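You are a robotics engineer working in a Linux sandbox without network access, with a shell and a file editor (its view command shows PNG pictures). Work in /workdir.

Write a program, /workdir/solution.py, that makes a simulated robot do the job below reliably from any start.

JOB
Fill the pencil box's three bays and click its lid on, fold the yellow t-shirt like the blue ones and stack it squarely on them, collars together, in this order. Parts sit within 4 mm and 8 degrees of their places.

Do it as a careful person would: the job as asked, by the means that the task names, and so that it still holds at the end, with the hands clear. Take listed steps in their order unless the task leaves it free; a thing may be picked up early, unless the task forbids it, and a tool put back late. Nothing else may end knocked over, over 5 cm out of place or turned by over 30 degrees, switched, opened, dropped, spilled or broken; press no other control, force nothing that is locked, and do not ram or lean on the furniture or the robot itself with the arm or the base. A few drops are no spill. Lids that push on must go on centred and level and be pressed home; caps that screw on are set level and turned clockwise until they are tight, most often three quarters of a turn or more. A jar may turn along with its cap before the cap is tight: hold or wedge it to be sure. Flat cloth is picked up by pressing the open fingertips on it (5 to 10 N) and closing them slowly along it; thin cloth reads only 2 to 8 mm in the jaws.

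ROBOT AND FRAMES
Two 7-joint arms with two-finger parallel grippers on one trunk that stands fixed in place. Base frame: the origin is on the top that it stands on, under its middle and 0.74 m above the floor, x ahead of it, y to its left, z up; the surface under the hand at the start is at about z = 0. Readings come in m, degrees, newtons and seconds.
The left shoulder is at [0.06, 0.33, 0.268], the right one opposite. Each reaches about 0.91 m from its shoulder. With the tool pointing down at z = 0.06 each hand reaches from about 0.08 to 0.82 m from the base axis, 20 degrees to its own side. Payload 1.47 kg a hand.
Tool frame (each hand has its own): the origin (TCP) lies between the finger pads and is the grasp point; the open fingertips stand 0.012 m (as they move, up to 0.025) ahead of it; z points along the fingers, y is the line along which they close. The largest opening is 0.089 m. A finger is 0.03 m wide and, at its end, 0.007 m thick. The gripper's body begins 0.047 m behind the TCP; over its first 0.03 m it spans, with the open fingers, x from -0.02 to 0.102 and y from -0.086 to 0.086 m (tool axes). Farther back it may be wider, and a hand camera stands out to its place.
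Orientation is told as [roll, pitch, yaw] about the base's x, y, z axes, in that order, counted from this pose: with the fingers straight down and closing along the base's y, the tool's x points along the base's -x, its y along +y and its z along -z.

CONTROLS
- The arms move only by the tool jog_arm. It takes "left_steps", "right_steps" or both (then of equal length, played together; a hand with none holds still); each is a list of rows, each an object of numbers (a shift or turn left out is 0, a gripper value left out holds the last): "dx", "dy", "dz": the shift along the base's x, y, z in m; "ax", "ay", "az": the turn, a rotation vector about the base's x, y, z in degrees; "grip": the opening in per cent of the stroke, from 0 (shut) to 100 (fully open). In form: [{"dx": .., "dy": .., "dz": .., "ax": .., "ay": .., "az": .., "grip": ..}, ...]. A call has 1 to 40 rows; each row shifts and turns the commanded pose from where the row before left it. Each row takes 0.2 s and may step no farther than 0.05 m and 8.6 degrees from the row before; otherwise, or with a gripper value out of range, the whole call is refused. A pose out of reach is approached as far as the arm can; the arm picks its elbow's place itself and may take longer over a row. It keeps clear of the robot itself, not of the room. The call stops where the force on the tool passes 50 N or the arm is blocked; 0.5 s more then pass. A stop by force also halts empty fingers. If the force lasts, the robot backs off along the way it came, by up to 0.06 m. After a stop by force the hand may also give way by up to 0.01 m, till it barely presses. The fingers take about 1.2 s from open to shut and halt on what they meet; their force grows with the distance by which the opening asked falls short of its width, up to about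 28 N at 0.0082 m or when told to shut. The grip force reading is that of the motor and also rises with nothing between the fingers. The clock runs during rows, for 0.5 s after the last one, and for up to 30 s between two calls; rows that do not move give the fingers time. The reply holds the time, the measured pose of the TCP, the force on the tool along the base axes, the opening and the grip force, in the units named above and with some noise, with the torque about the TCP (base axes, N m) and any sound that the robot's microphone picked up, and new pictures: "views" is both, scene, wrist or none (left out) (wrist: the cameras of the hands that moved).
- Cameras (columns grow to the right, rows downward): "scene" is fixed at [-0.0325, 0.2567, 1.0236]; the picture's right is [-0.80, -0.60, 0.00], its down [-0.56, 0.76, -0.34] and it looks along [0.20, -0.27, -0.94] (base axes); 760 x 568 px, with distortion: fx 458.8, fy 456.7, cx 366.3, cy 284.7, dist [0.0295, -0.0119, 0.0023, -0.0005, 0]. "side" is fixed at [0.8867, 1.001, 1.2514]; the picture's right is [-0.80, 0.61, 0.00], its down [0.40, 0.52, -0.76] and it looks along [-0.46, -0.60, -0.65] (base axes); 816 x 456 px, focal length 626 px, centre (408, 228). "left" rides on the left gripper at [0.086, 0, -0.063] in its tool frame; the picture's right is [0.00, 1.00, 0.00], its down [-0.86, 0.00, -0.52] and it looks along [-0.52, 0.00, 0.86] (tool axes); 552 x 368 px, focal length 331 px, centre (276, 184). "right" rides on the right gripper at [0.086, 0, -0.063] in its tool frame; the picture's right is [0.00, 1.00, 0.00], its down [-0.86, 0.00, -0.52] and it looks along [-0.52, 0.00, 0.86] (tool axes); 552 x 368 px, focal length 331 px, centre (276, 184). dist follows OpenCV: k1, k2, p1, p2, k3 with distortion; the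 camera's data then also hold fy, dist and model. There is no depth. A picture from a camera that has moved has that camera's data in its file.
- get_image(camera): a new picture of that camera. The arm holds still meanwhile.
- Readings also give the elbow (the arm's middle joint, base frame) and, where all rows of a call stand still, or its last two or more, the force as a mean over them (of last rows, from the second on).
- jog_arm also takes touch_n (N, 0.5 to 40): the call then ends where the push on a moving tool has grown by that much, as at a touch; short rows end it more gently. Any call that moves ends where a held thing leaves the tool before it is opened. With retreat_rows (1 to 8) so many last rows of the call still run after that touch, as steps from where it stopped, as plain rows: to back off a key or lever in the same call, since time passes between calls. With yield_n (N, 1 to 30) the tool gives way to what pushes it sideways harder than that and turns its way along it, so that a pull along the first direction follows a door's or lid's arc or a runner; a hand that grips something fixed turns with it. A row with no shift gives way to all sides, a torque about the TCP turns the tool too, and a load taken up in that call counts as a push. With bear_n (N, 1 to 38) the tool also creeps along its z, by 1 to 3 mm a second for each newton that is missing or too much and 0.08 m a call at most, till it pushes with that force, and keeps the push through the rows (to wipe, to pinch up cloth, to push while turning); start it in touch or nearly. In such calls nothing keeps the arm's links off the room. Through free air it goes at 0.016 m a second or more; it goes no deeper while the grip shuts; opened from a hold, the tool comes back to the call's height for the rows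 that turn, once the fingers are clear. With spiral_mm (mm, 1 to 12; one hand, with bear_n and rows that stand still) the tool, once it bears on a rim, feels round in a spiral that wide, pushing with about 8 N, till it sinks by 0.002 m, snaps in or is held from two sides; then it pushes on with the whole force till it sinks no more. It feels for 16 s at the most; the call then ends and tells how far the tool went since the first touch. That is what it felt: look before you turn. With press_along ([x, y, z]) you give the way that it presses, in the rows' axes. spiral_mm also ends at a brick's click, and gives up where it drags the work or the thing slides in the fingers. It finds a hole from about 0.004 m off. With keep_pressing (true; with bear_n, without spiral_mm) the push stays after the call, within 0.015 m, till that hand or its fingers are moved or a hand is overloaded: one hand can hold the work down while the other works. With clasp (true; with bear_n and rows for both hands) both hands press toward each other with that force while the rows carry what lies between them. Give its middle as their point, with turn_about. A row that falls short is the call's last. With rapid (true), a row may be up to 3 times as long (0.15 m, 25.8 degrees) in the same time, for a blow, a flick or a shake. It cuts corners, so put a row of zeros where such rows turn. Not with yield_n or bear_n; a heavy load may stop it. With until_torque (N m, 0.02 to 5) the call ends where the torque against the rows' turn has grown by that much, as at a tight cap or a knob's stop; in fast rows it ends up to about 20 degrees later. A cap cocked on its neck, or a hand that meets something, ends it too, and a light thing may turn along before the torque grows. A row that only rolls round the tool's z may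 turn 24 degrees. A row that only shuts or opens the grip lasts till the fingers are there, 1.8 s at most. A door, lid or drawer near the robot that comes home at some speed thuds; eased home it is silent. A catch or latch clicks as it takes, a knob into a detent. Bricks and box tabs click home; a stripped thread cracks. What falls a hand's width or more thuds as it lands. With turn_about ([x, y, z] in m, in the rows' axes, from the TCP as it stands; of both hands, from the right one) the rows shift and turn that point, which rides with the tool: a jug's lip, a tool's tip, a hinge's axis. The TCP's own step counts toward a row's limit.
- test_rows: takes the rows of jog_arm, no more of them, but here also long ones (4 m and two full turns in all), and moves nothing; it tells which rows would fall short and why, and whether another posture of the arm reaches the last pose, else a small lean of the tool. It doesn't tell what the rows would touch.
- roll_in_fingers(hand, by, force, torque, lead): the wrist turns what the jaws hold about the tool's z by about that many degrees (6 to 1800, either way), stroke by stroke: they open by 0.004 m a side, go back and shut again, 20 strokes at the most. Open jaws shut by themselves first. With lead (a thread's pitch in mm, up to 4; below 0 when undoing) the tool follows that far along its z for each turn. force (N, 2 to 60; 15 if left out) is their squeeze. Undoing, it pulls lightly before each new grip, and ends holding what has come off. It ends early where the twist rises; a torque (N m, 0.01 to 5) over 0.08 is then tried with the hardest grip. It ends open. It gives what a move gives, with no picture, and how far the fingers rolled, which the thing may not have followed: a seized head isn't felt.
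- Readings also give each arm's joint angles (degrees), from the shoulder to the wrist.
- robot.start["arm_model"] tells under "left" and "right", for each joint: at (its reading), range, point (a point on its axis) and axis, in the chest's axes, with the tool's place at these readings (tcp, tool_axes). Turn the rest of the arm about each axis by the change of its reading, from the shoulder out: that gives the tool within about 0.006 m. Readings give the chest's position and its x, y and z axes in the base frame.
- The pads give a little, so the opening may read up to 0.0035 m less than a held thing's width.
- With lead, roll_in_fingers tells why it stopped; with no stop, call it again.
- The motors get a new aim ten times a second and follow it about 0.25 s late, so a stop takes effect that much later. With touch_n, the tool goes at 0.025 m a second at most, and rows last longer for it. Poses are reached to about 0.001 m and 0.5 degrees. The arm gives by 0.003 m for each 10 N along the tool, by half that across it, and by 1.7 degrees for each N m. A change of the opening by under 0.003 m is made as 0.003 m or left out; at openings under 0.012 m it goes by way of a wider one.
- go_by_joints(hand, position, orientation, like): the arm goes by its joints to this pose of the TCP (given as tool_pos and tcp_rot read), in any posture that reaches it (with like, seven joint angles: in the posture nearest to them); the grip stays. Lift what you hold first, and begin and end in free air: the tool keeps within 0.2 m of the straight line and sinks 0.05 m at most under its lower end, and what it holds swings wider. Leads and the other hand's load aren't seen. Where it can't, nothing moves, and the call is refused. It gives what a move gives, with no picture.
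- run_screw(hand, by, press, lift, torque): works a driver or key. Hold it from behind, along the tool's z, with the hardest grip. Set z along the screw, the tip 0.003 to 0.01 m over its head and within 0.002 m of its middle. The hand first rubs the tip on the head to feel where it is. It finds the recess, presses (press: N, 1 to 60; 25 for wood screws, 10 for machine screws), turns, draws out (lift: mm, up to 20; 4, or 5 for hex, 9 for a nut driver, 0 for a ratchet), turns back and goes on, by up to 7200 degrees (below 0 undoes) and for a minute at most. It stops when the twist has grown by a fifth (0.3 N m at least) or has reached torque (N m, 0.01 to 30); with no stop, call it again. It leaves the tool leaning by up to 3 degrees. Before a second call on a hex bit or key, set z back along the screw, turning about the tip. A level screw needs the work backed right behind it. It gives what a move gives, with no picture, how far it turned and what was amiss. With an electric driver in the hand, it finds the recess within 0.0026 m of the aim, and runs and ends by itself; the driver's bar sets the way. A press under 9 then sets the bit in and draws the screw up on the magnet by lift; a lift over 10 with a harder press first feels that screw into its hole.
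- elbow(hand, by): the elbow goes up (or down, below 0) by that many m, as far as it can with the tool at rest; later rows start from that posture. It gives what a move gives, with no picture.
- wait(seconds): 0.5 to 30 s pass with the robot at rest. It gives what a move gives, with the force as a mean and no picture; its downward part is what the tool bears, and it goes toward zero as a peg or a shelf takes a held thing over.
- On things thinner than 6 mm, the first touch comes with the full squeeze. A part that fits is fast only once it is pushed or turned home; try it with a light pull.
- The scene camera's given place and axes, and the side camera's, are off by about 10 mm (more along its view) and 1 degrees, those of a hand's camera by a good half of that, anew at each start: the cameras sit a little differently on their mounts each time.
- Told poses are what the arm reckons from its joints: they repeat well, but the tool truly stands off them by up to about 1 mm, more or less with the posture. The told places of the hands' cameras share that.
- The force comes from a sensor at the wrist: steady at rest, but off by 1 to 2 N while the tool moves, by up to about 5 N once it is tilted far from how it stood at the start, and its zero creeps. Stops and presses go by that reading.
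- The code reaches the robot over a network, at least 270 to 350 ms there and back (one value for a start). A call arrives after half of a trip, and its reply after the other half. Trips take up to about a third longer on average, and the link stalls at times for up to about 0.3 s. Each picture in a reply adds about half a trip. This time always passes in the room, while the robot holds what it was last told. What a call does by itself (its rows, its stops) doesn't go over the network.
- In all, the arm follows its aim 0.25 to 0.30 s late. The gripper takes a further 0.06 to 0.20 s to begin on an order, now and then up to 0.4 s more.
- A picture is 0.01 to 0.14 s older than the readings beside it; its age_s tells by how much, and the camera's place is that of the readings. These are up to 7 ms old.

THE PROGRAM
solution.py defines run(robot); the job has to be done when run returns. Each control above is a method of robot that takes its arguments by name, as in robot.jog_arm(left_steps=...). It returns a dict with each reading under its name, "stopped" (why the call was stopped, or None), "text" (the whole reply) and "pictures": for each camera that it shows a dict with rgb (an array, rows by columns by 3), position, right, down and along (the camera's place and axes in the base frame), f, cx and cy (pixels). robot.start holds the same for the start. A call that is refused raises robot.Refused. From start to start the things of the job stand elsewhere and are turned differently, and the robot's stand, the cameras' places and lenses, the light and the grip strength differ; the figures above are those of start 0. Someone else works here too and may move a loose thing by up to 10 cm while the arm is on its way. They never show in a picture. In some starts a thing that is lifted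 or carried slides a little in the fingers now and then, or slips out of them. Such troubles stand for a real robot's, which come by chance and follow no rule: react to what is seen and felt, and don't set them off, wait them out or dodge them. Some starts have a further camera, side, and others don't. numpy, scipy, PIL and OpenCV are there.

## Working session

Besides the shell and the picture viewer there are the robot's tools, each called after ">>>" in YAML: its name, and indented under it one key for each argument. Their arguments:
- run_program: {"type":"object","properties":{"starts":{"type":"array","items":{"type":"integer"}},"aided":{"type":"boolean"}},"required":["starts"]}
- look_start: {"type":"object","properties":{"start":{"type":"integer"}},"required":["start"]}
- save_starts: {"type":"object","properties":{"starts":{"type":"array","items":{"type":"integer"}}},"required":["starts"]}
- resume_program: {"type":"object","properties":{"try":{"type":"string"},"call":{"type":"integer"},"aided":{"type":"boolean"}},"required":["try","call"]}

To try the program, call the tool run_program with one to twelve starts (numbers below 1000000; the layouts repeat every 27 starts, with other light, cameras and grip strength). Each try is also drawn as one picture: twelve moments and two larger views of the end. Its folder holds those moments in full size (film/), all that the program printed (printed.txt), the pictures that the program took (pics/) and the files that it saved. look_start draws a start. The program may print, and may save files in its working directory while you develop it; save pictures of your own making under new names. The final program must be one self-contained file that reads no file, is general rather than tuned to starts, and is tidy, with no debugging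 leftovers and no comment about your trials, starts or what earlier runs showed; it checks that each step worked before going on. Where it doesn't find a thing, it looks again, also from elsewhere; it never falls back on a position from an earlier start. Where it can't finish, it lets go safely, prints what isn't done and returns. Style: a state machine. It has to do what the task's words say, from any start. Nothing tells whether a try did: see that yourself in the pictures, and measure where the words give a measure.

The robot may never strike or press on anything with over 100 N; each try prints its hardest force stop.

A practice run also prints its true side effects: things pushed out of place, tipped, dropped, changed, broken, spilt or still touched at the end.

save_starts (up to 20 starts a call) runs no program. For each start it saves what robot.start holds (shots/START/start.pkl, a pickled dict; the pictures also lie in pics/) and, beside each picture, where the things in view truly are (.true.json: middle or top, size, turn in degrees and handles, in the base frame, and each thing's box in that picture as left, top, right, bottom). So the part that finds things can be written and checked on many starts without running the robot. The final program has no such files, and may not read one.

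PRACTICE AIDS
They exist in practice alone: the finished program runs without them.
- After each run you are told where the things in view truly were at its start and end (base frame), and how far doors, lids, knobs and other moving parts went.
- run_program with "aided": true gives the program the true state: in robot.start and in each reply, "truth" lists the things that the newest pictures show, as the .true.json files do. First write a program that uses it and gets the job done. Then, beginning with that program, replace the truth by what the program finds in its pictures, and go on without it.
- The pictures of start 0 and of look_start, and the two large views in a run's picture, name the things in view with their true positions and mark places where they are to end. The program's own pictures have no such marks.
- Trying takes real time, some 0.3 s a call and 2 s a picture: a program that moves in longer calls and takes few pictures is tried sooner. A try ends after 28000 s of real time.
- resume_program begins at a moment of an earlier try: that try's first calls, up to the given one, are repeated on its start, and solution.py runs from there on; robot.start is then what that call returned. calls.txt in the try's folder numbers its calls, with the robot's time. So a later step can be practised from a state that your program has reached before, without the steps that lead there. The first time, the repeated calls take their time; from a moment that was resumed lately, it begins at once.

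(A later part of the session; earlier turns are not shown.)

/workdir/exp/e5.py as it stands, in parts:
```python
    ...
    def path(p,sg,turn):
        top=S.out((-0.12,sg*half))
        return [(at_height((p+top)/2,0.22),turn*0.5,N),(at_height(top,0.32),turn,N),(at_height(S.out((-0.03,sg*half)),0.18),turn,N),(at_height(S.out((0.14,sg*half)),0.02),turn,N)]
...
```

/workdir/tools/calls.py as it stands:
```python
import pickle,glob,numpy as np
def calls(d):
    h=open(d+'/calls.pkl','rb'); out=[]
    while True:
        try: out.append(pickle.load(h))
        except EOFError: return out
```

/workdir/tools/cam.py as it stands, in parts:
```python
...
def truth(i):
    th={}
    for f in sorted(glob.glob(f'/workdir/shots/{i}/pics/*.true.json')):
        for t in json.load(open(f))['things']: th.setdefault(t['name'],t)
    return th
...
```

```bash
cd /workdir && cat src/10_view.py src/32_box.py src/34_items.py; cat tools/mock.py tools/mock2.py tools/stage.py tools/lg.sh tools/onpile.py b.sh
```

```text
# ---------------------------------------------------------------- pictures

# The hand camera in the tool frame: its place, and its right, down and along axes as columns.
CAMERA_PLACE = np.array([0.087, 0.0, -0.0634])
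CAMERA_AXES = np.array([[0.0, -0.855, -0.5187], [1.0, 0.0, 0.0], [0.0, -0.5187, 0.855]])

# Colours after white balance: least hue, greatest hue, least saturation.
COLOURS = {"pink": (300, 350, 0.25), "wood": (17, 35.5, 0.18), "shirt": (35.5, 52, 0.36), "glue": (42, 64, 0.42),
           "green": (110, 166, 0.2), "teal": (166, 206, 0.24), "blue": (210, 234, 0.42)}


def picture_margin(pixels):
    """How far pixels of a hand camera lie inside the picture and away from the open fingers."""
    across, row = np.abs(pixels[..., 0] - 276), pixels[..., 1]
    fingers = np.maximum(np.maximum(105 - across, 235 - row), across - 175 - (row - 235))
    return np.minimum(np.minimum(276 - across, 184 - np.abs(row - 184)), fingers)


class View:
    """A picture and the camera that took it. mounting corrects the camera's told turn and place."""

    def __init__(self, picture, mounting=np.zeros(6)):
        self.picture, self.rgb = picture, picture["rgb"]
        told = np.array([picture["right"], picture["down"], picture["along"]], float).T
        self.axes = told @ turn3(mounting[:3])
        self.position = np.array(picture["position"]) + told @ mounting[3:]
        self.focal = np.array([picture["f"], picture.get("fy", picture["f"])])
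        self.centre = np.array([picture["cx"], picture["cy"]]) - 0.5
        self.lens = np.array(picture.get("dist", np.zeros(5)), float)

    @cached_property
    def balanced(self):
        """The picture scaled so that the table is white."""
        colours = self.rgb[::4, ::4].reshape(-1, 3) + 1.0
        colours = colours[(colours.min(1) > 0.72 * colours.max(1)) & (colours.max(1) < 250)]
        colours = np.vstack([colours, [128, 128, 128]])
        white = np.median(colours[colours.sum(1) >= np.median(colours.sum(1))], 0)
        return (cv2.GaussianBlur(self.rgb.astype(np.float32), (0, 0), 0.7) / white).astype(np.float32)

    @cached_property
    def gray(self):
        return self.balanced.mean(2)

    def mask(self, colour):
        hue, saturation, value = cv2.split(cv2.cvtColor(self.balanced, cv2.COLOR_RGB2HSV))
        low, high, least = COLOURS[colour]
        return ((hue > low) & (hue < high) & (saturation > least) & (saturation * value > 0.075)).astype(np.float32)

    def project(self, points):
        local = (np.asarray(points, float) - self.position) @ self.axes
        x, y = np.moveaxis(local[..., :2] / np.maximum(local[..., 2:], 1e-3), -1, 0)
        k1, k2, p1, p2, k3 = self.lens
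        r2 = np.minimum(x * x + y * y, 1.5)
        gain = 1 + r2 * (k1 + r2 * (k2 + r2 * k3)) + np.clip(2 * (p1 * y + p2 * x), -0.1, 0.1)
        return np.stack([x * gain + p2 * r2, y * gain + p1 * r2], -1) * self.focal + self.centre

    def rays(self, pixels):
        flat = ((np.asarray(pixels, float) - self.centre) / self.focal).reshape(-1, 1, 2)
        flat = cv2.undistortPoints(flat, np.eye(3), self.lens).reshape(np.shape(pixels))
        return at_height(flat, 1.0) @ self.axes.T

    def on_plane(self, pixels, z=0.0):
        rays = self.rays(pixels)
        return (self.position + rays * (z - self.position[2]) / np.minimum(rays[..., 2:], -1e-3))[..., :2]

    def sample(self, image, points):
        """The image's values at a 2-D array of points in the room; zero outside the picture."""
        pixels = np.clip(self.project(points), -9, 9999).astype(np.float32)
        return cv2.remap(image, pixels[..., 0], pixels[..., 1], cv2.INTER_LINEAR)

    def blobs(self, colour, z, near=None, within=0.0, step=0.002, gap=0.006):
        """Patches of a colour, as table points, biggest first; pieces closer than gap count as one."""
        points = grid_points(Place((0, 0), 0), 1.0, step) if near is None else grid_points(Place(near, 0), within, step)
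        mask = self.sample(self.mask(colour), at_height(points, z)) > 0.5
        mask = cv2.morphologyEx(mask.astype(np.uint8), cv2.MORPH_OPEN, disc(0.0012 / step))
        count, labels = cv2.connectedComponents(cv2.dilate(mask, disc(gap / 2 / step)))
        labels *= mask
        sizes = np.bincount(labels.ravel(), minlength=count)[1:]
        return [points[labels == k + 1] for k in np.argsort(-sizes)[:6]]


def disc(radius):
    return cv2.getStructuringElement(cv2.MORPH_ELLIPSE, (2 * max(int(round(radius)), 1) + 1,) * 2)


def grid_points(place, half, step):
    """A grid of table points round a place: x runs along the columns and y along the rows."""
    x, y = (np.arange(-round(h / step), round(h / step) + 1) * step for h in np.broadcast_to(half, 2))
    return place.out(np.stack(np.meshgrid(x, y), -1))


def extents(points, angle, trim=0.5):
    """The middle and the size of the points' bounds along an angle; trim per cent at each side don't count."""
    low, high = np.percentile(Place((0, 0), angle).into(points), [trim, 100 - trim], axis=0)
    return Place(turn2(angle) @ (low + high) / 2, angle), (high - low) / (1 - trim / 50)


def rectangle(points, trim=0.5):
    """The smallest rectangle round the points: its place, headed along its longer side, and its size."""
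    few = points[::1 + len(points) // 4000]
    angles = np.radians(np.arange(0, 90, 3.0))
    for spread in (3, 0):
        best = min(angles, key=lambda a: extents(few, a, trim)[1].prod())
        angles = best + np.radians(np.linspace(-spread, spread, 25))
    size = extents(points, best, trim)[1]
    return extents(points, best + np.pi / 2 * (size[1] > size[0]), trim)


# ---------------------------------------------------------------- the pencil box, and the hand cameras' true mounting

# The outline of the right open finger as the hand camera sees it, in the tool frame.
FINGER = np.array([(0.0147, 0.051, 0.012), (0.0147, 0.045, 0.012), (-0.015, 0.045, 0.012), (-0.015, 0.045, -0.015)])
MOUNTING_SPREAD = np.array([0.007] * 3 + [0.005] * 3)


def bay_corners(bay):
    x0, y0, x1, y1 = bay
    return np.array([(x0, y0), (x1, y0), (x1, y1), (x0, y1)])


def box_edges(view, box):
    """The inner edges of the rims as pairs of pixels, each with its darker side on its left."""
    corners = view.project(at_height(box.out([bay_corners(bay) for bay in BAYS.values()]), RIM_HEIGHT))
    return np.stack([corners, np.roll(corners, -1, 1)], 2).reshape(-1, 2, 2)


def finger_edges(mounting):
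    camera = dict(zip(("right", "down", "along"), CAMERA_AXES.T), position=CAMERA_PLACE, f=330.8, cx=276, cy=184, rgb=None)
    corners = View(camera, mounting).project([FINGER, FINGER[::-1] * [1, -1, 1]])
    return np.stack([corners[:, :-1], corners[:, 1:]], 2).reshape(-1, 2, 2)


def edge_normals(edges):
    along = edges[:, 1] - edges[:, 0]
    return along @ [[0, 1], [-1, 0]] / np.linalg.norm(along, axis=1, keepdims=True)


def trace(view, edges, reach):
    """Where the picture steps from dark to bright within reach of the edges: edge numbers and pixels."""
    counts = (np.linalg.norm(edges[:, 1] - edges[:, 0], axis=1) / 3).astype(int) + 1
    which = np.repeat(np.arange(len(edges)), counts)
    share = np.concatenate([np.linspace(0.15, 0.85, count) for count in counts])[:, None]
    starts, normals = edges[which, 0] * (1 - share) + edges[which, 1] * share, edge_normals(edges)[which]
    offsets = np.arange(-reach - 2, reach + 2.01, 0.125)
    pixels = starts[:, None] + normals[:, None] * offsets[:, None]
    values = ndimage.map_coordinates(view.gray, [pixels[..., 1], pixels[..., 0]], order=1, cval=np.nan)
    slope = np.nan_to_num(ndimage.gaussian_filter1d(values, 5, axis=1, order=1))[:, 16:-16]
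    peak = slope.argmax(1)
    found = (slope.max(1) > 0.002) & (peak > 0) & (peak < slope.shape[1] - 1)
    return which[found], pixels[found, peak[found] + 16]


def off_edges(edges, which, pixels):
    return ((pixels - edges[which, 0]) * edge_normals(edges)[which]).sum(1)


def trace_box(view, box, reach):
    which, pixels = trace(view, box_edges(view, box), reach)
    seen = picture_margin(pixels) > -10
    return which[seen], pixels[seen]


def fit_box(view, box):
    """The box's place from its rims, starting at a rough one, and the share of each rim edge that fits."""
    for reach in (4, 2.5, 2):
        traced = trace_box(view, box, reach)
        if len(traced[0]) < 30:
            return box, np.zeros(12)
        fit = optimize.least_squares(lambda p: off_edges(box_edges(view, Place(p, p[2])), *traced), [*box.xy, box.angle],
                                     loss="cauchy", f_scale=0.6, x_scale=[0.001, 0.001, 0.01])
        box = Place(fit.x, fit.x[2])
    edges = box_edges(view, box)
    wanted = np.linalg.norm(edges[:, 1] - edges[:, 0], axis=1) / 3 + 0.5
    return box, np.bincount(traced[0][np.abs(fit.fun) < 1.3], minlength=12) / wanted


def find_box(view, near, within):
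    """The pencil box, found by the pattern of its bright rims; None if it doesn't show."""
    step = 0.0015
    points = grid_points(Place(near, 0), within + 0.08, step)
    gray = view.sample(view.gray, at_height(points, RIM_HEIGHT))
    gray = cv2.GaussianBlur(np.log(np.where(gray > 0, gray, 1) + 0.1), (0, 0), 0.7)
    lines = np.minimum(cv2.morphologyEx(gray, cv2.MORPH_TOPHAT, disc(3)), 0.3)
    patch = grid_points(Place((0, 0), 0), 0.08, step)
    inner = (slice(len(patch) // 2, -(len(patch) // 2)),) * 2
    spread = np.sqrt(cv2.blur(lines ** 2, patch.shape[:2]) - cv2.blur(lines, patch.shape[:2]) ** 2 + 1e-4)[inner]
    found = []
    for angle in np.radians(np.arange(0, 180, 3)):
        local = Place((0, 0), angle).into(patch)
        rims = (np.abs(local) < BOX_HALF).all(-1)
        for bay in BAYS.values():
            rims &= ~((local > bay[:2]) & (local < bay[2:])).all(-1)
        rims = cv2.GaussianBlur(rims.astype(np.float32), (0, 0), 0.9)
        match = cv2.matchTemplate(lines, (rims - rims.mean()) / rims.std() / rims.size, cv2.TM_CCORR) / spread
        found.append((match.max(), Place(points[inner].reshape(-1, 2)[match.argmax()], angle)))
    score, box = max(found, key=lambda entry: entry[0])
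    box, shares = max((fit_box(view, Place(box.xy, box.angle + turn)) for turn in (0, np.pi)), key=lambda f: f[1].sum())
    return box if score > 0.3 and np.median(shares) > 0.6 else None


def fit_fingers(views):
    """The mounting of a hand camera as far as its view of the open fingers tells it, and the fingers' traced edges."""
    mounting = np.zeros(6)
    for reach in (45, 20, 8, 3):
        traced = [np.concatenate(part) for part in zip(*(trace(view, finger_edges(mounting), reach) for view in views))]
        mounting = optimize.least_squares(lambda m: np.r_[off_edges(finger_edges(m), *traced), 8 * m / MOUNTING_SPREAD],
                                          mounting, loss="soft_l1", f_scale=reach / 6, x_scale=0.01).x
    return mounting, traced


def find_mounting(views, near):
    """How a hand camera truly sits, so that its fingers and the box near a point fit all its pictures.

    Gives the mounting and the number of pictures that agree with it."""
    mounting, fingers = fit_fingers(views)
    views = [View(view.picture, mounting) for view in views]
    seen = [(view, box) for view in views if (box := find_box(view, near, 0.05))]
    if not seen:
        return mounting, 0
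    rims = [(view.picture, trace_box(view, box, 2)) for view, box in seen]

    def rim_misses(p):
        return [off_edges(box_edges(View(picture, p[:6]), Place(p[6:], p[8])), *traced) for picture, traced in rims]

    def misses(p):
        return np.concatenate([off_edges(finger_edges(p[:6]), *fingers), *rim_misses(p), 3 * p[:6] / MOUNTING_SPREAD])

    fit = optimize.least_squares(misses, np.r_[mounting, seen[0][1].xy, seen[0][1].angle], loss="soft_l1", x_scale=0.01).x
    return fit[:6], sum(np.percentile(np.abs(miss), 80) < 2.5 for miss in rim_misses(fit))


# ---------------------------------------------------------------- finding the school things

def end_contrast(view, item, band, z):
    """How well the item's plain ends stand out from the ground beside them, if its coloured band lies at this place."""
    score = 0.0
    for x in item.ends:
        patches = [grid_points(Place(band.out((x - np.mean(item.band), y)), band.angle), 0.002, 0.001)
                   for y in (0, 0.015, -0.015)]
        end, *sides = (np.log(view.sample(view.balanced, at_height(patch, z)).mean((0, 1)) + 0.05) for patch in patches)
        score += np.linalg.norm(sides - end, axis=1).min()
    return score


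def sightings(view, item, near, within, ground):
    """The places near a point at which the picture shows something like the item, biggest first.

    ground gives the height of what the item lies on at a point."""
    step = 0.0004 if within < 0.15 else 0.0015
    z = ground(near) + item.height * 0.75
    for points in view.blobs(item.colour, z, near, within, step):
        if not 0.4 < len(points) * step ** 2 / np.ptp(item.band) / item.width < 3.2:
            continue
        angle = rectangle(points)[0].angle
        fits = []
        for turn in np.radians([0, 90, 180, 270]):
            seen, size = extents(points, angle + turn)
            place = Place(seen.xy, seen.angle)
            for _ in range(3):
                outline = item.coloured_outline(place, ground(place.xy), view.position)
                expected, expected_size = extents(view.on_plane(view.project(outline), z), place.angle, 0)
                place = Place(place.xy + seen.xy - expected.xy, place.angle)
            misfit = np.abs(size - expected_size).max()
            fits.append((end_contrast(view, item, seen, z) - 25 * misfit, misfit, place))
        _, misfit, place = max(fits, key=lambda fit: fit[0])
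        if misfit < 0.004 + 0.012 * view.position[2] + 0.03 * item.length:
            yield place


def box_outline(box):
    return at_height(LID.footprint(box), RIM_HEIGHT)


def bay_of(item, box):
    if item is LID:
        return box
    return Place(box.out(bay_corners(BAYS[item.name]).mean(0)), box.angle)


def same_place(first, second, distance, degrees):
    return (np.linalg.norm(first.xy - second.xy) < distance
            and abs(wrap(first.angle - second.angle, np.pi)) < np.radians(degrees))
"""Kinematic stand-in for the robot: checks that a script plans and runs."""
import sys,os,runpy,numpy as np
sys.path.insert(0,'/workdir/tools')
from cam import start,truth
from scipy.spatial.transform import Rotation
class Mock:
    class Refused(Exception): pass
    def __init__(s,i,G):
        s.start=start(i); s.start['truth']=list(truth(i).values()); s.G=G
        s.arms={h:G['Arm'](s.start['arm_model'][h],np.array(s.start['chest position'])) for h in('left','right')}
        s.q={h:np.radians(s.start[h+'_joint angles']) for h in s.arms}; s.w={h:.0888 for h in s.arms}; s.t=0
    def reply(s,stopped=None):
        r=dict(stopped=stopped,text='',time_s=round(s.t,1),truth=s.start['truth'],pictures=s.start['pictures'])
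        for h,a in s.arms.items():
            p,R=a.pose(s.q[h][None])
            r[h+'_tool_pos']=p[0].round(4).tolist(); r[h+'_tcp_rot']=Rotation.from_matrix(R[0]@np.diag([-1.,1,-1])).as_euler('xyz',degrees=True).tolist()
            r[h+'_joint angles']=np.degrees(s.q[h]).round(1).tolist(); r[h+'_gripper_width']=s.w[h]; r[h+'_wrist_force']=[0,0,0]
        return r
    def jog_arm(s,left_steps=None,right_steps=None,touch_n=None,**k):
        for h,rows in(('left',left_steps),('right',right_steps)):
            if not rows: continue
            a=s.arms[h];p,R=a.pose(s.q[h][None]);p,R=p[0],R[0]
            for r in rows:
                p=p+[r.get(x,0) for x in('dx','dy','dz')];R=Rotation.from_rotvec([r.get(x,0) for x in('ax','ay','az')],degrees=True).as_matrix()@R
                if touch_n: p[2]=max(p[2],0.022)
                q,m=a.solve(s.q[h][None],(p,R),5);s.q[h]=q[0];s.t+=.2
                if m[0]>.003: print('FALLS SHORT',p)
                if 'grip' in r: s.w[h]=max(.004,r['grip']*.000888)
        s.t+=.9
        return s.reply()
    def go_by_joints(s,hand,position,orientation,like):
        s.t+=1+np.abs(np.radians(like)-s.q[hand]).max(); s.q[hand]=np.radians(like); return s.reply()
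    def get_image(s,camera): s.t+=.6; return s.reply()
    def test_rows(s,**k): return s.reply()
    def wait(s,seconds): s.t+=seconds; return s.reply()
if __name__=='__main__':
  for i in sys.argv[1:]:
    os.environ['START']=i; print('=====',i)
    G=runpy.run_path('/workdir/solution.py')
    try: G['run'](Mock(int(i)%27,G))
    except G['Setback'] as e: print('SETBACK',e)
"""Dry run of the cloth chain with drawn shapes."""
import sys,os,time,numpy as np
os.environ['OMP_NUM_THREADS']='1'
sys.path.insert(0,'/workdir/tools')
from mock import Mock
import cv2
for i in sys.argv[1:]:
    os.environ['START']=i; print('=====',i); t0=time.time()
    G={}; exec(open('/workdir/solution.py').read(),G); Place=G['Place']; L=G['Laundry']; st={'poly':None}
    class V:
        def __init__(s,poly): s.poly=poly
        def mask(s,c): return None
        def sample(s,im,grid):
            o=grid[0,0,:2]; d=grid[0,1,0]-o[0]; m=np.zeros(grid.shape[:2],np.uint8); cv2.fillPoly(m,[((s.poly-o)/d).astype(np.int32)],1); return m
    def see(self,outline,distance,z=0.004):
        G['look'](self.rig,G['at_height'](outline,z),distance)
        who=sys._getframe(1).f_code.co_name
        if who=='fetch': poly=G['ring'](np.array(self.rig.now['truth'][[t['name'] for t in self.rig.now['truth']].index('yellow t-shirt')]['centre'][:2]),0.1)[:,:2]
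        elif who=='spread': poly=Place(self.middle,self.bench.angle+np.radians(-50 if self.roomy>0 else 0)).out([(-.16,-.03),(-.09,-.1),(.02,-.11),(.09,0),(.125,.055),(.06,.11),(-.06,.06)])
        elif who=='fold_half': poly=self.frame.out([(0,-.09),(.415,-.09),(.437,-.05),(.437,.05),(.415,.09),(0,.09)])
        elif who=='see_packet': poly=self.frame.out([(-.11,-.09),(.11,-.09),(.11,.09),(-.11,.09)])
        else:
            P=G['SHIRT'].copy()
            if not st['poly']: P[:,0]=np.minimum(P[:,0],0.3)+0.07; st['poly']=1
            poly=self.frame.out(P)
        sh=G['Shape'](V(poly),poly.mean(0)); self.middle=sh.middle; return sh
    L.see=see
    def lap(self,near):
        G['look'](self.rig,G['ring'](near,0.17,0.048),0.36); self.pile=Place(near,self.bench.angle+np.pi/2+float(os.environ.get('PA',0)))
    L.look_at_pile=lap
    G['run'](Mock(int(i)%27,G)); print('cpu',time.time()-t0)
"""stage.py out size cols run 'TAG:index:half:z,...' starts : the picture taken just before the log line TAG"""
import sys,re; sys.path.insert(0,'/workdir/tools')
from shots import *
out,size,cols,run,tags=sys.argv[1],int(sys.argv[2]),int(sys.argv[3]),sys.argv[4],sys.argv[5].split(',')
ims=[]
for s in sys.argv[6:]:
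    d=f'/workdir/runs/{run}_start{s}'; S=shots(d); C=calls(d); hand=[a['camera'] in('left','right') for c,a,r in C if c=='get_image']
    marks=[];n=-1;g=0
    for l in open(d+'/log.txt'):
        if 'get_image real' in l: n+=hand[g]; g+=1
        elif re.match('[A-Z]+',l): marks.append((l.split()[0],n))
    a=np.radians(135 if truth(int(s)%27)['pencil box lid']['yaw']>0 else -135)
    for t in tags:
        tag,i,half,z=t.split(':')
        try: f,p,T=S[[n for m,n in marks if m==tag][int(i)]]; y=T['yellow t-shirt']
        except (IndexError,KeyError): ims.append(np.zeros((size,size,3),np.uint8)); continue
        c=np.mean(y['corners'],0)[:2]*0.5+0.5*np.array(y['centre'][:2])
        im,px=plan_view(p,c,a,float(half),size,float(z))
        cv2.putText(im,'%s %s top %.3f'%(s,os.path.basename(f)[:5],y['top_z']),(2,12),0,.45,(0,0,255),1); ims.append(im)
tile(ims,cols,out)
#!/bin/bash
r=$1; shift
for s in "$@"; do echo == $s; grep -v '^  #.*real [0-9.]* ([0-9]*) t=[0-9.None]*  ' /workdir/runs/${r}_start$s/log.txt | grep -v "shirt {" | grep -v "${X:-PLANS}" | grep -v '^    \|^  File\|^$\|^PILE (\|^During\|^Traceback' | sed -e 's/array//g' -e 's/\([0-9]\.[0-9][0-9][0-9]\)[0-9]*/\1/g' | cut -c1-190; done
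import sys; sys.path.insert(0,'/workdir/tools')
from shots import *
np.set_printoptions(precision=0,suppress=True,linewidth=200)
for s in sys.argv[2:]:
    C=calls(f'/workdir/runs/{sys.argv[1]}_start{s}'); P=[]
    for c,a,r in C:
        for t in r.get('truth') or []:
            if t['name']=='folded t-shirt' and t['centre'][2]>0.03: P.append(t)
            if t['name']=='yellow t-shirt': Y=t
    p=P[-1]; a=np.radians(p['yaw']+90); R=np.array([[np.cos(a),-np.sin(a)],[np.sin(a),np.cos(a)]]); f=lambda x:(((np.array(x)[...,:2]-p['centre'][:2])@R)*1000).round().astype(int).tolist()
    print(s,'pile0',f(P[0]['centre']),P[0]['yaw']-p['yaw'],'mid',f(Y['centre']),'neck',f(Y['neck']),'corners',sorted(f(Y['corners']),key=lambda c:(c[0]>0,c[1]>0)),'top',Y['top_z'])
#!/bin/bash
cd /workdir; cat src/[0-8]*.py exp/dev.py "$@" > solution.py
```

```bash
cd /workdir && rm -f view/a.png && python tools/stage.py view/a.png 250 6 021 SHOULDERS:0:0.3:0.004,SHOULDERS:-1:0.3:0.004,SIDE:-1:0.3:0.004,HALF:0:0.24:0.008,PACKET:0:0.16:0.012,ONPILE:0:0.16:0.055 1 7 0 12 13 26; cat tools/shots.py; tools/lg.sh 021 7 26
```

```text
import sys,glob,os,cv2,numpy as np
sys.path.insert(0,'/workdir/tools')
from cam import *
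from calls import calls
def shots(d):
    """[(file, picture, truth dict)] for the get_image calls of hand cameras"""
    C=[(a['camera'],r) for c,a,r in calls(d) if c=='get_image' and a['camera'] in('left','right')]
    F=[f for f in sorted(glob.glob(d+'/pics/*_left.png')+glob.glob(d+'/pics/*_right.png')) if not os.path.exists(f.rsplit('_',1)[0]+'_scene.png')]
    return [(f,loadpic(f),{t['name']:t for t in r.get('truth',[])}) for f,(h,r) in zip(F[len(F)-len(C):],C)]
def plan_view(p,c,a,half,size,z=0.004):
    R=np.array([[np.cos(a),-np.sin(a)],[np.sin(a),np.cos(a)]])
    X,Y=np.meshgrid(np.linspace(-half,half,size),np.linspace(half,-half,size))
    W=np.stack([X,Y],-1)@R.T+c
    uv=proj(p,np.dstack([W,0*X+z])).astype(np.float32)-0.5
    im=cv2.remap(p['rgb'],uv[...,0],uv[...,1],cv2.INTER_CUBIC)[:,:,::-1].copy()
    def px(P):
        q=(np.array(P[:2])-c)@R; return int((q[0]+half)/2/half*size),int((half-q[1])/2/half*size)
    return im,px
def tile(ims,cols,out):
    while len(ims)%cols: ims.append(ims[0]*0)
    cv2.imwrite(out,np.vstack([np.hstack(ims[k:k+cols]) for k in range(0,len(ims),cols)]))
== 7
COLLAR [([0.298, 0.053]), ([ 0.302, -0.05 ])] area 0.101 cuffs [([0.265, 0.23 ]), ([ 0.282, -0.244])]
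SHOULDERS [0.298 0.302] [0.075 0.004] -0.697
FLAP 3
COLLAR [([0.433, 0.054]), ([ 0.432, -0.044])] area 0.137 cuffs [([0.298, 0.221]), ([ 0.347, -0.194])]
SHOULDERS [0.41  0.405] [-0.012 -0.003] 0.418
SIDE (([0.026, 0.136]), ([0.303, 0.199]))
  #61 go_by_joints was refused: it found no way there; nothing moved
SIDE (([ 0.022, -0.125]), ([ 0.342, -0.176]))
HALF False 0.436 [([0.402, 0.086]), ([ 0.391, -0.09 ])] 0.191 [[0.076, 0.089, 0.095, 0.1], [-0.08, -0.091, -0.096, -0.101]]
PACKET (-0.450, 0.214, 144.5 deg) [0.218 0.205] 0.948
LINE [0.051 0.106] 77.250
PACKET (-0.483, 0.323, -138.2 deg) [0.22  0.206] 0.938
LINE [0.003 0.003] 0.0
PACKET (-0.262, 0.526, -140.5 deg) [0.212 0.201] 0.952
ONPILE [-0.017 -0.001] -2.250
== 26
COLLAR [([0.292, 0.053]), ([ 0.3  , -0.062])] area 0.098 cuffs [([0.239, 0.237]), ([ 0.299, -0.234])]
SHOULDERS [0.289 0.301] [0.086 0.021] -7.658
FLAP 3
COLLAR [([0.438, 0.054]), ([ 0.437, -0.051])] area 0.135 cuffs [([0.366, 0.175]), ([ 0.348, -0.194])]
SHOULDERS [0.414 0.411] [-0.009  0.003] 2.585
SIDE (([0.035, 0.126]), ([0.357, 0.157]))
SIDE (([ 0.02 , -0.133]), ([ 0.332, -0.176]))
HALF True 0.434 [([0.399, 0.083]), ([ 0.397, -0.083])] 0.189 [[0.078, 0.083, 0.09, 0.108], [-0.074, -0.081, -0.085, -0.092]]
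PACKET (0.456, 0.092, 32.0 deg) [0.221 0.186] 0.977
LINE [0.226 0.163] -21.675
PACKET (0.262, -0.113, 11.0 deg) [0.222 0.187] 0.973
LINE [-0.002 -0.005] -0.675
PACKET (-0.209, -0.077, -59.0 deg) [0.216 0.184] 0.949
ONPILE [-0.    -0.023] -16.000
```

View /workdir/view/a.png

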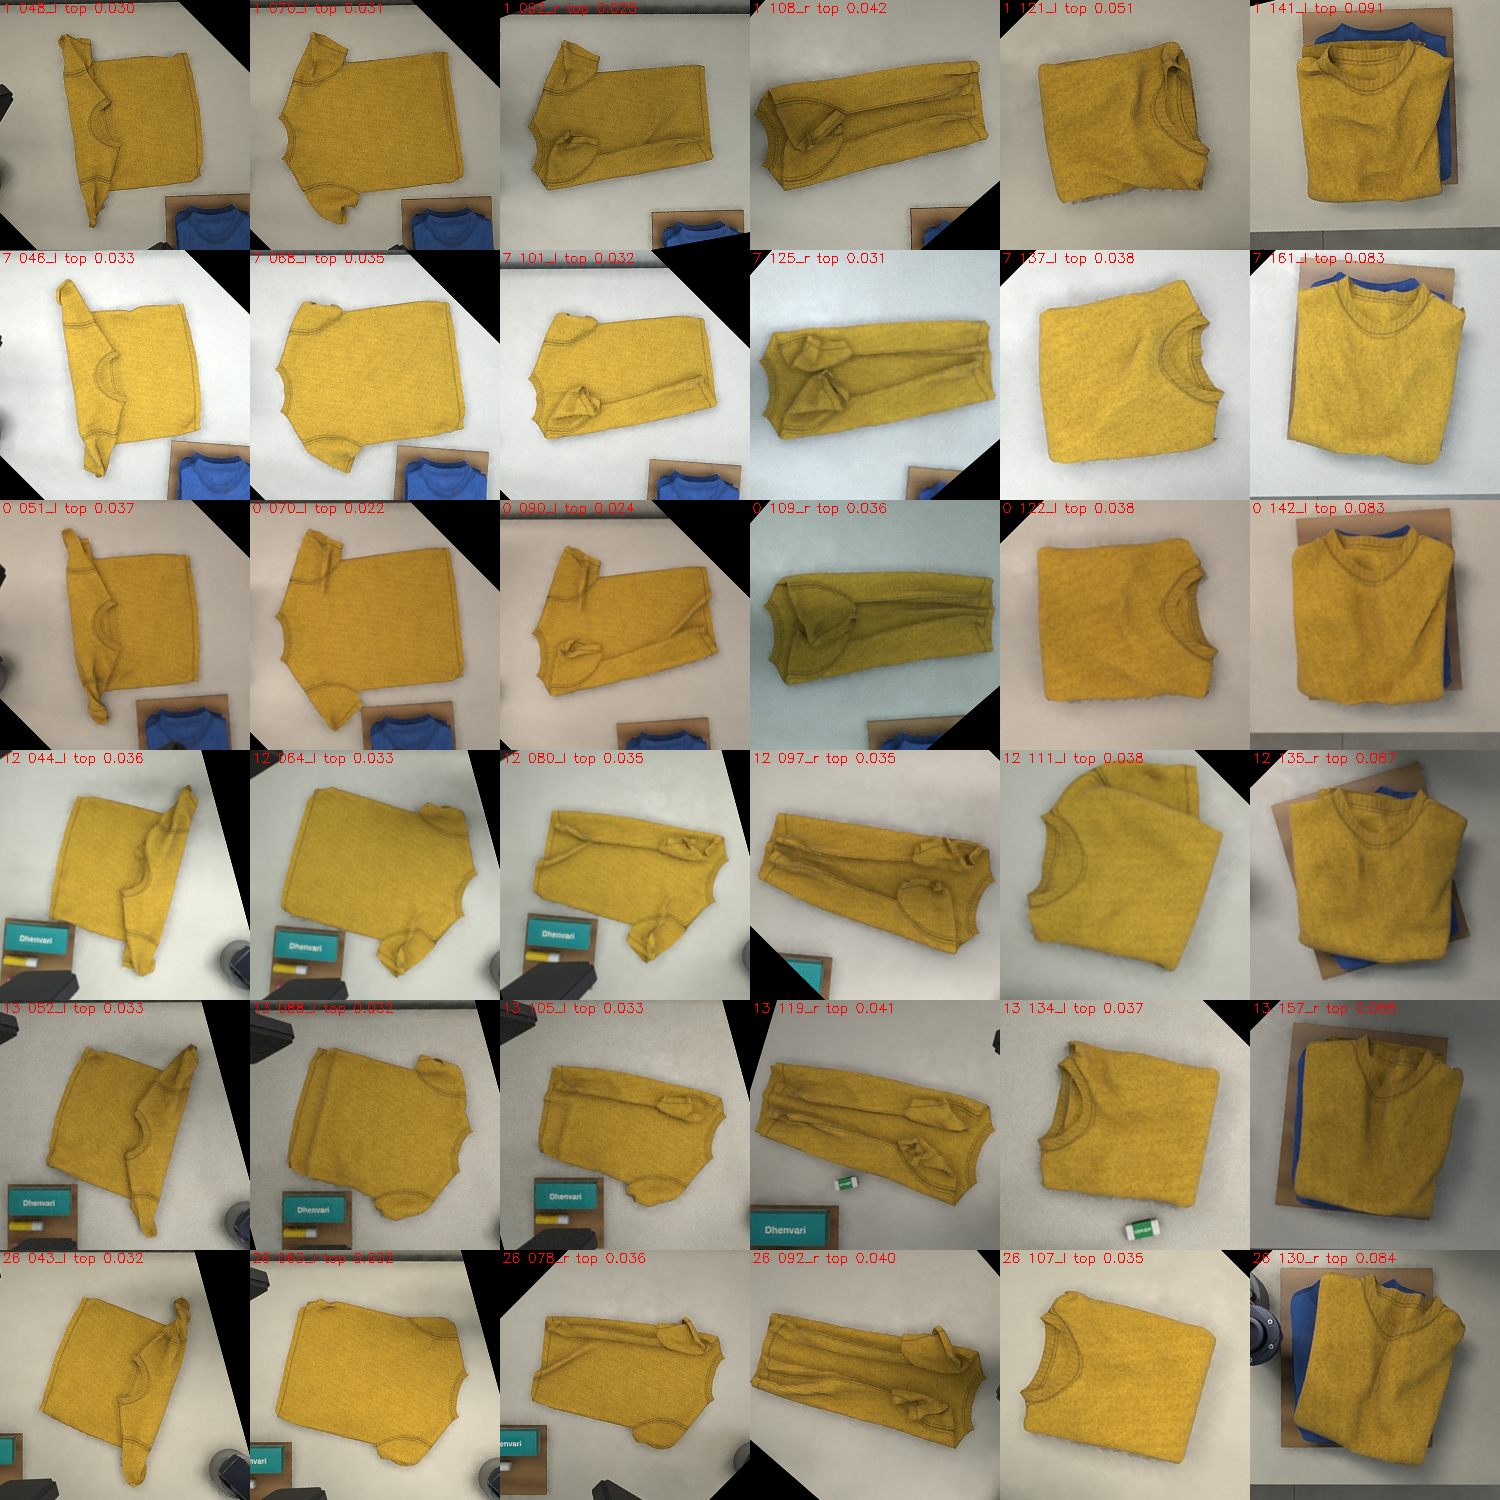

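```bash
cd /workdir && cat > /tmp/moved.py <<'E'
import sys,glob; sys.path.insert(0,'/workdir/tools')
from calls import calls
import numpy as np
for d in sorted(glob.glob('/workdir/runs/0[12]*_start*')):
    try: C=calls(d)
    except Exception: continue
    last={}
    for i,(c,a,r) in enumerate(C):
        for t in r.get('truth') or []:
            if t['name'] in('school eraser','small glue stick','flat highlighter','pencil box lid','pencil box'):
                p=np.array(t['centre'][:2])
                if t['name'] in last and np.linalg.norm(p-last[t['name']][1])>0.02 and int(d.split('/')[-1][:3])>=15:
                    print(d.split('/')[-1],t['name'],last[t['name']][0],i,(p-last[t['name']][1]).round(3),r.get('time_s'))
                last[t['name']]=(i,p)
E
python /tmp/moved.py | head -40; python - <<'E'
import sys; sys.path.insert(0,'/workdir/tools')
from cam import truth
for s in (12,13):
    print(s,{k:v['centre'] for k,v in truth(s).items() if 'eraser' in k or 'box' in k})
E
```

```text
018_start13 school eraser 20 21 [0.03  0.009] 43.0
019_start13 school eraser 20 21 [0.021 0.005] 44.3
020_start13 school eraser 20 21 [0.025 0.007] 44.6
021_start13 school eraser 18 19 [0.024 0.009] 41.7
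12 {'pencil box': [0.257, 0.474, 0.007], 'school eraser': [0.117, 0.459, 0.008], 'pencil box lid': [0.385, 0.3, 0.019]}
13 {'pencil box': [0.199, 0.456, 0.007], 'school eraser': [0.346, 0.17, 0.008], 'pencil box lid': [0.385, 0.308, 0.019]}
```

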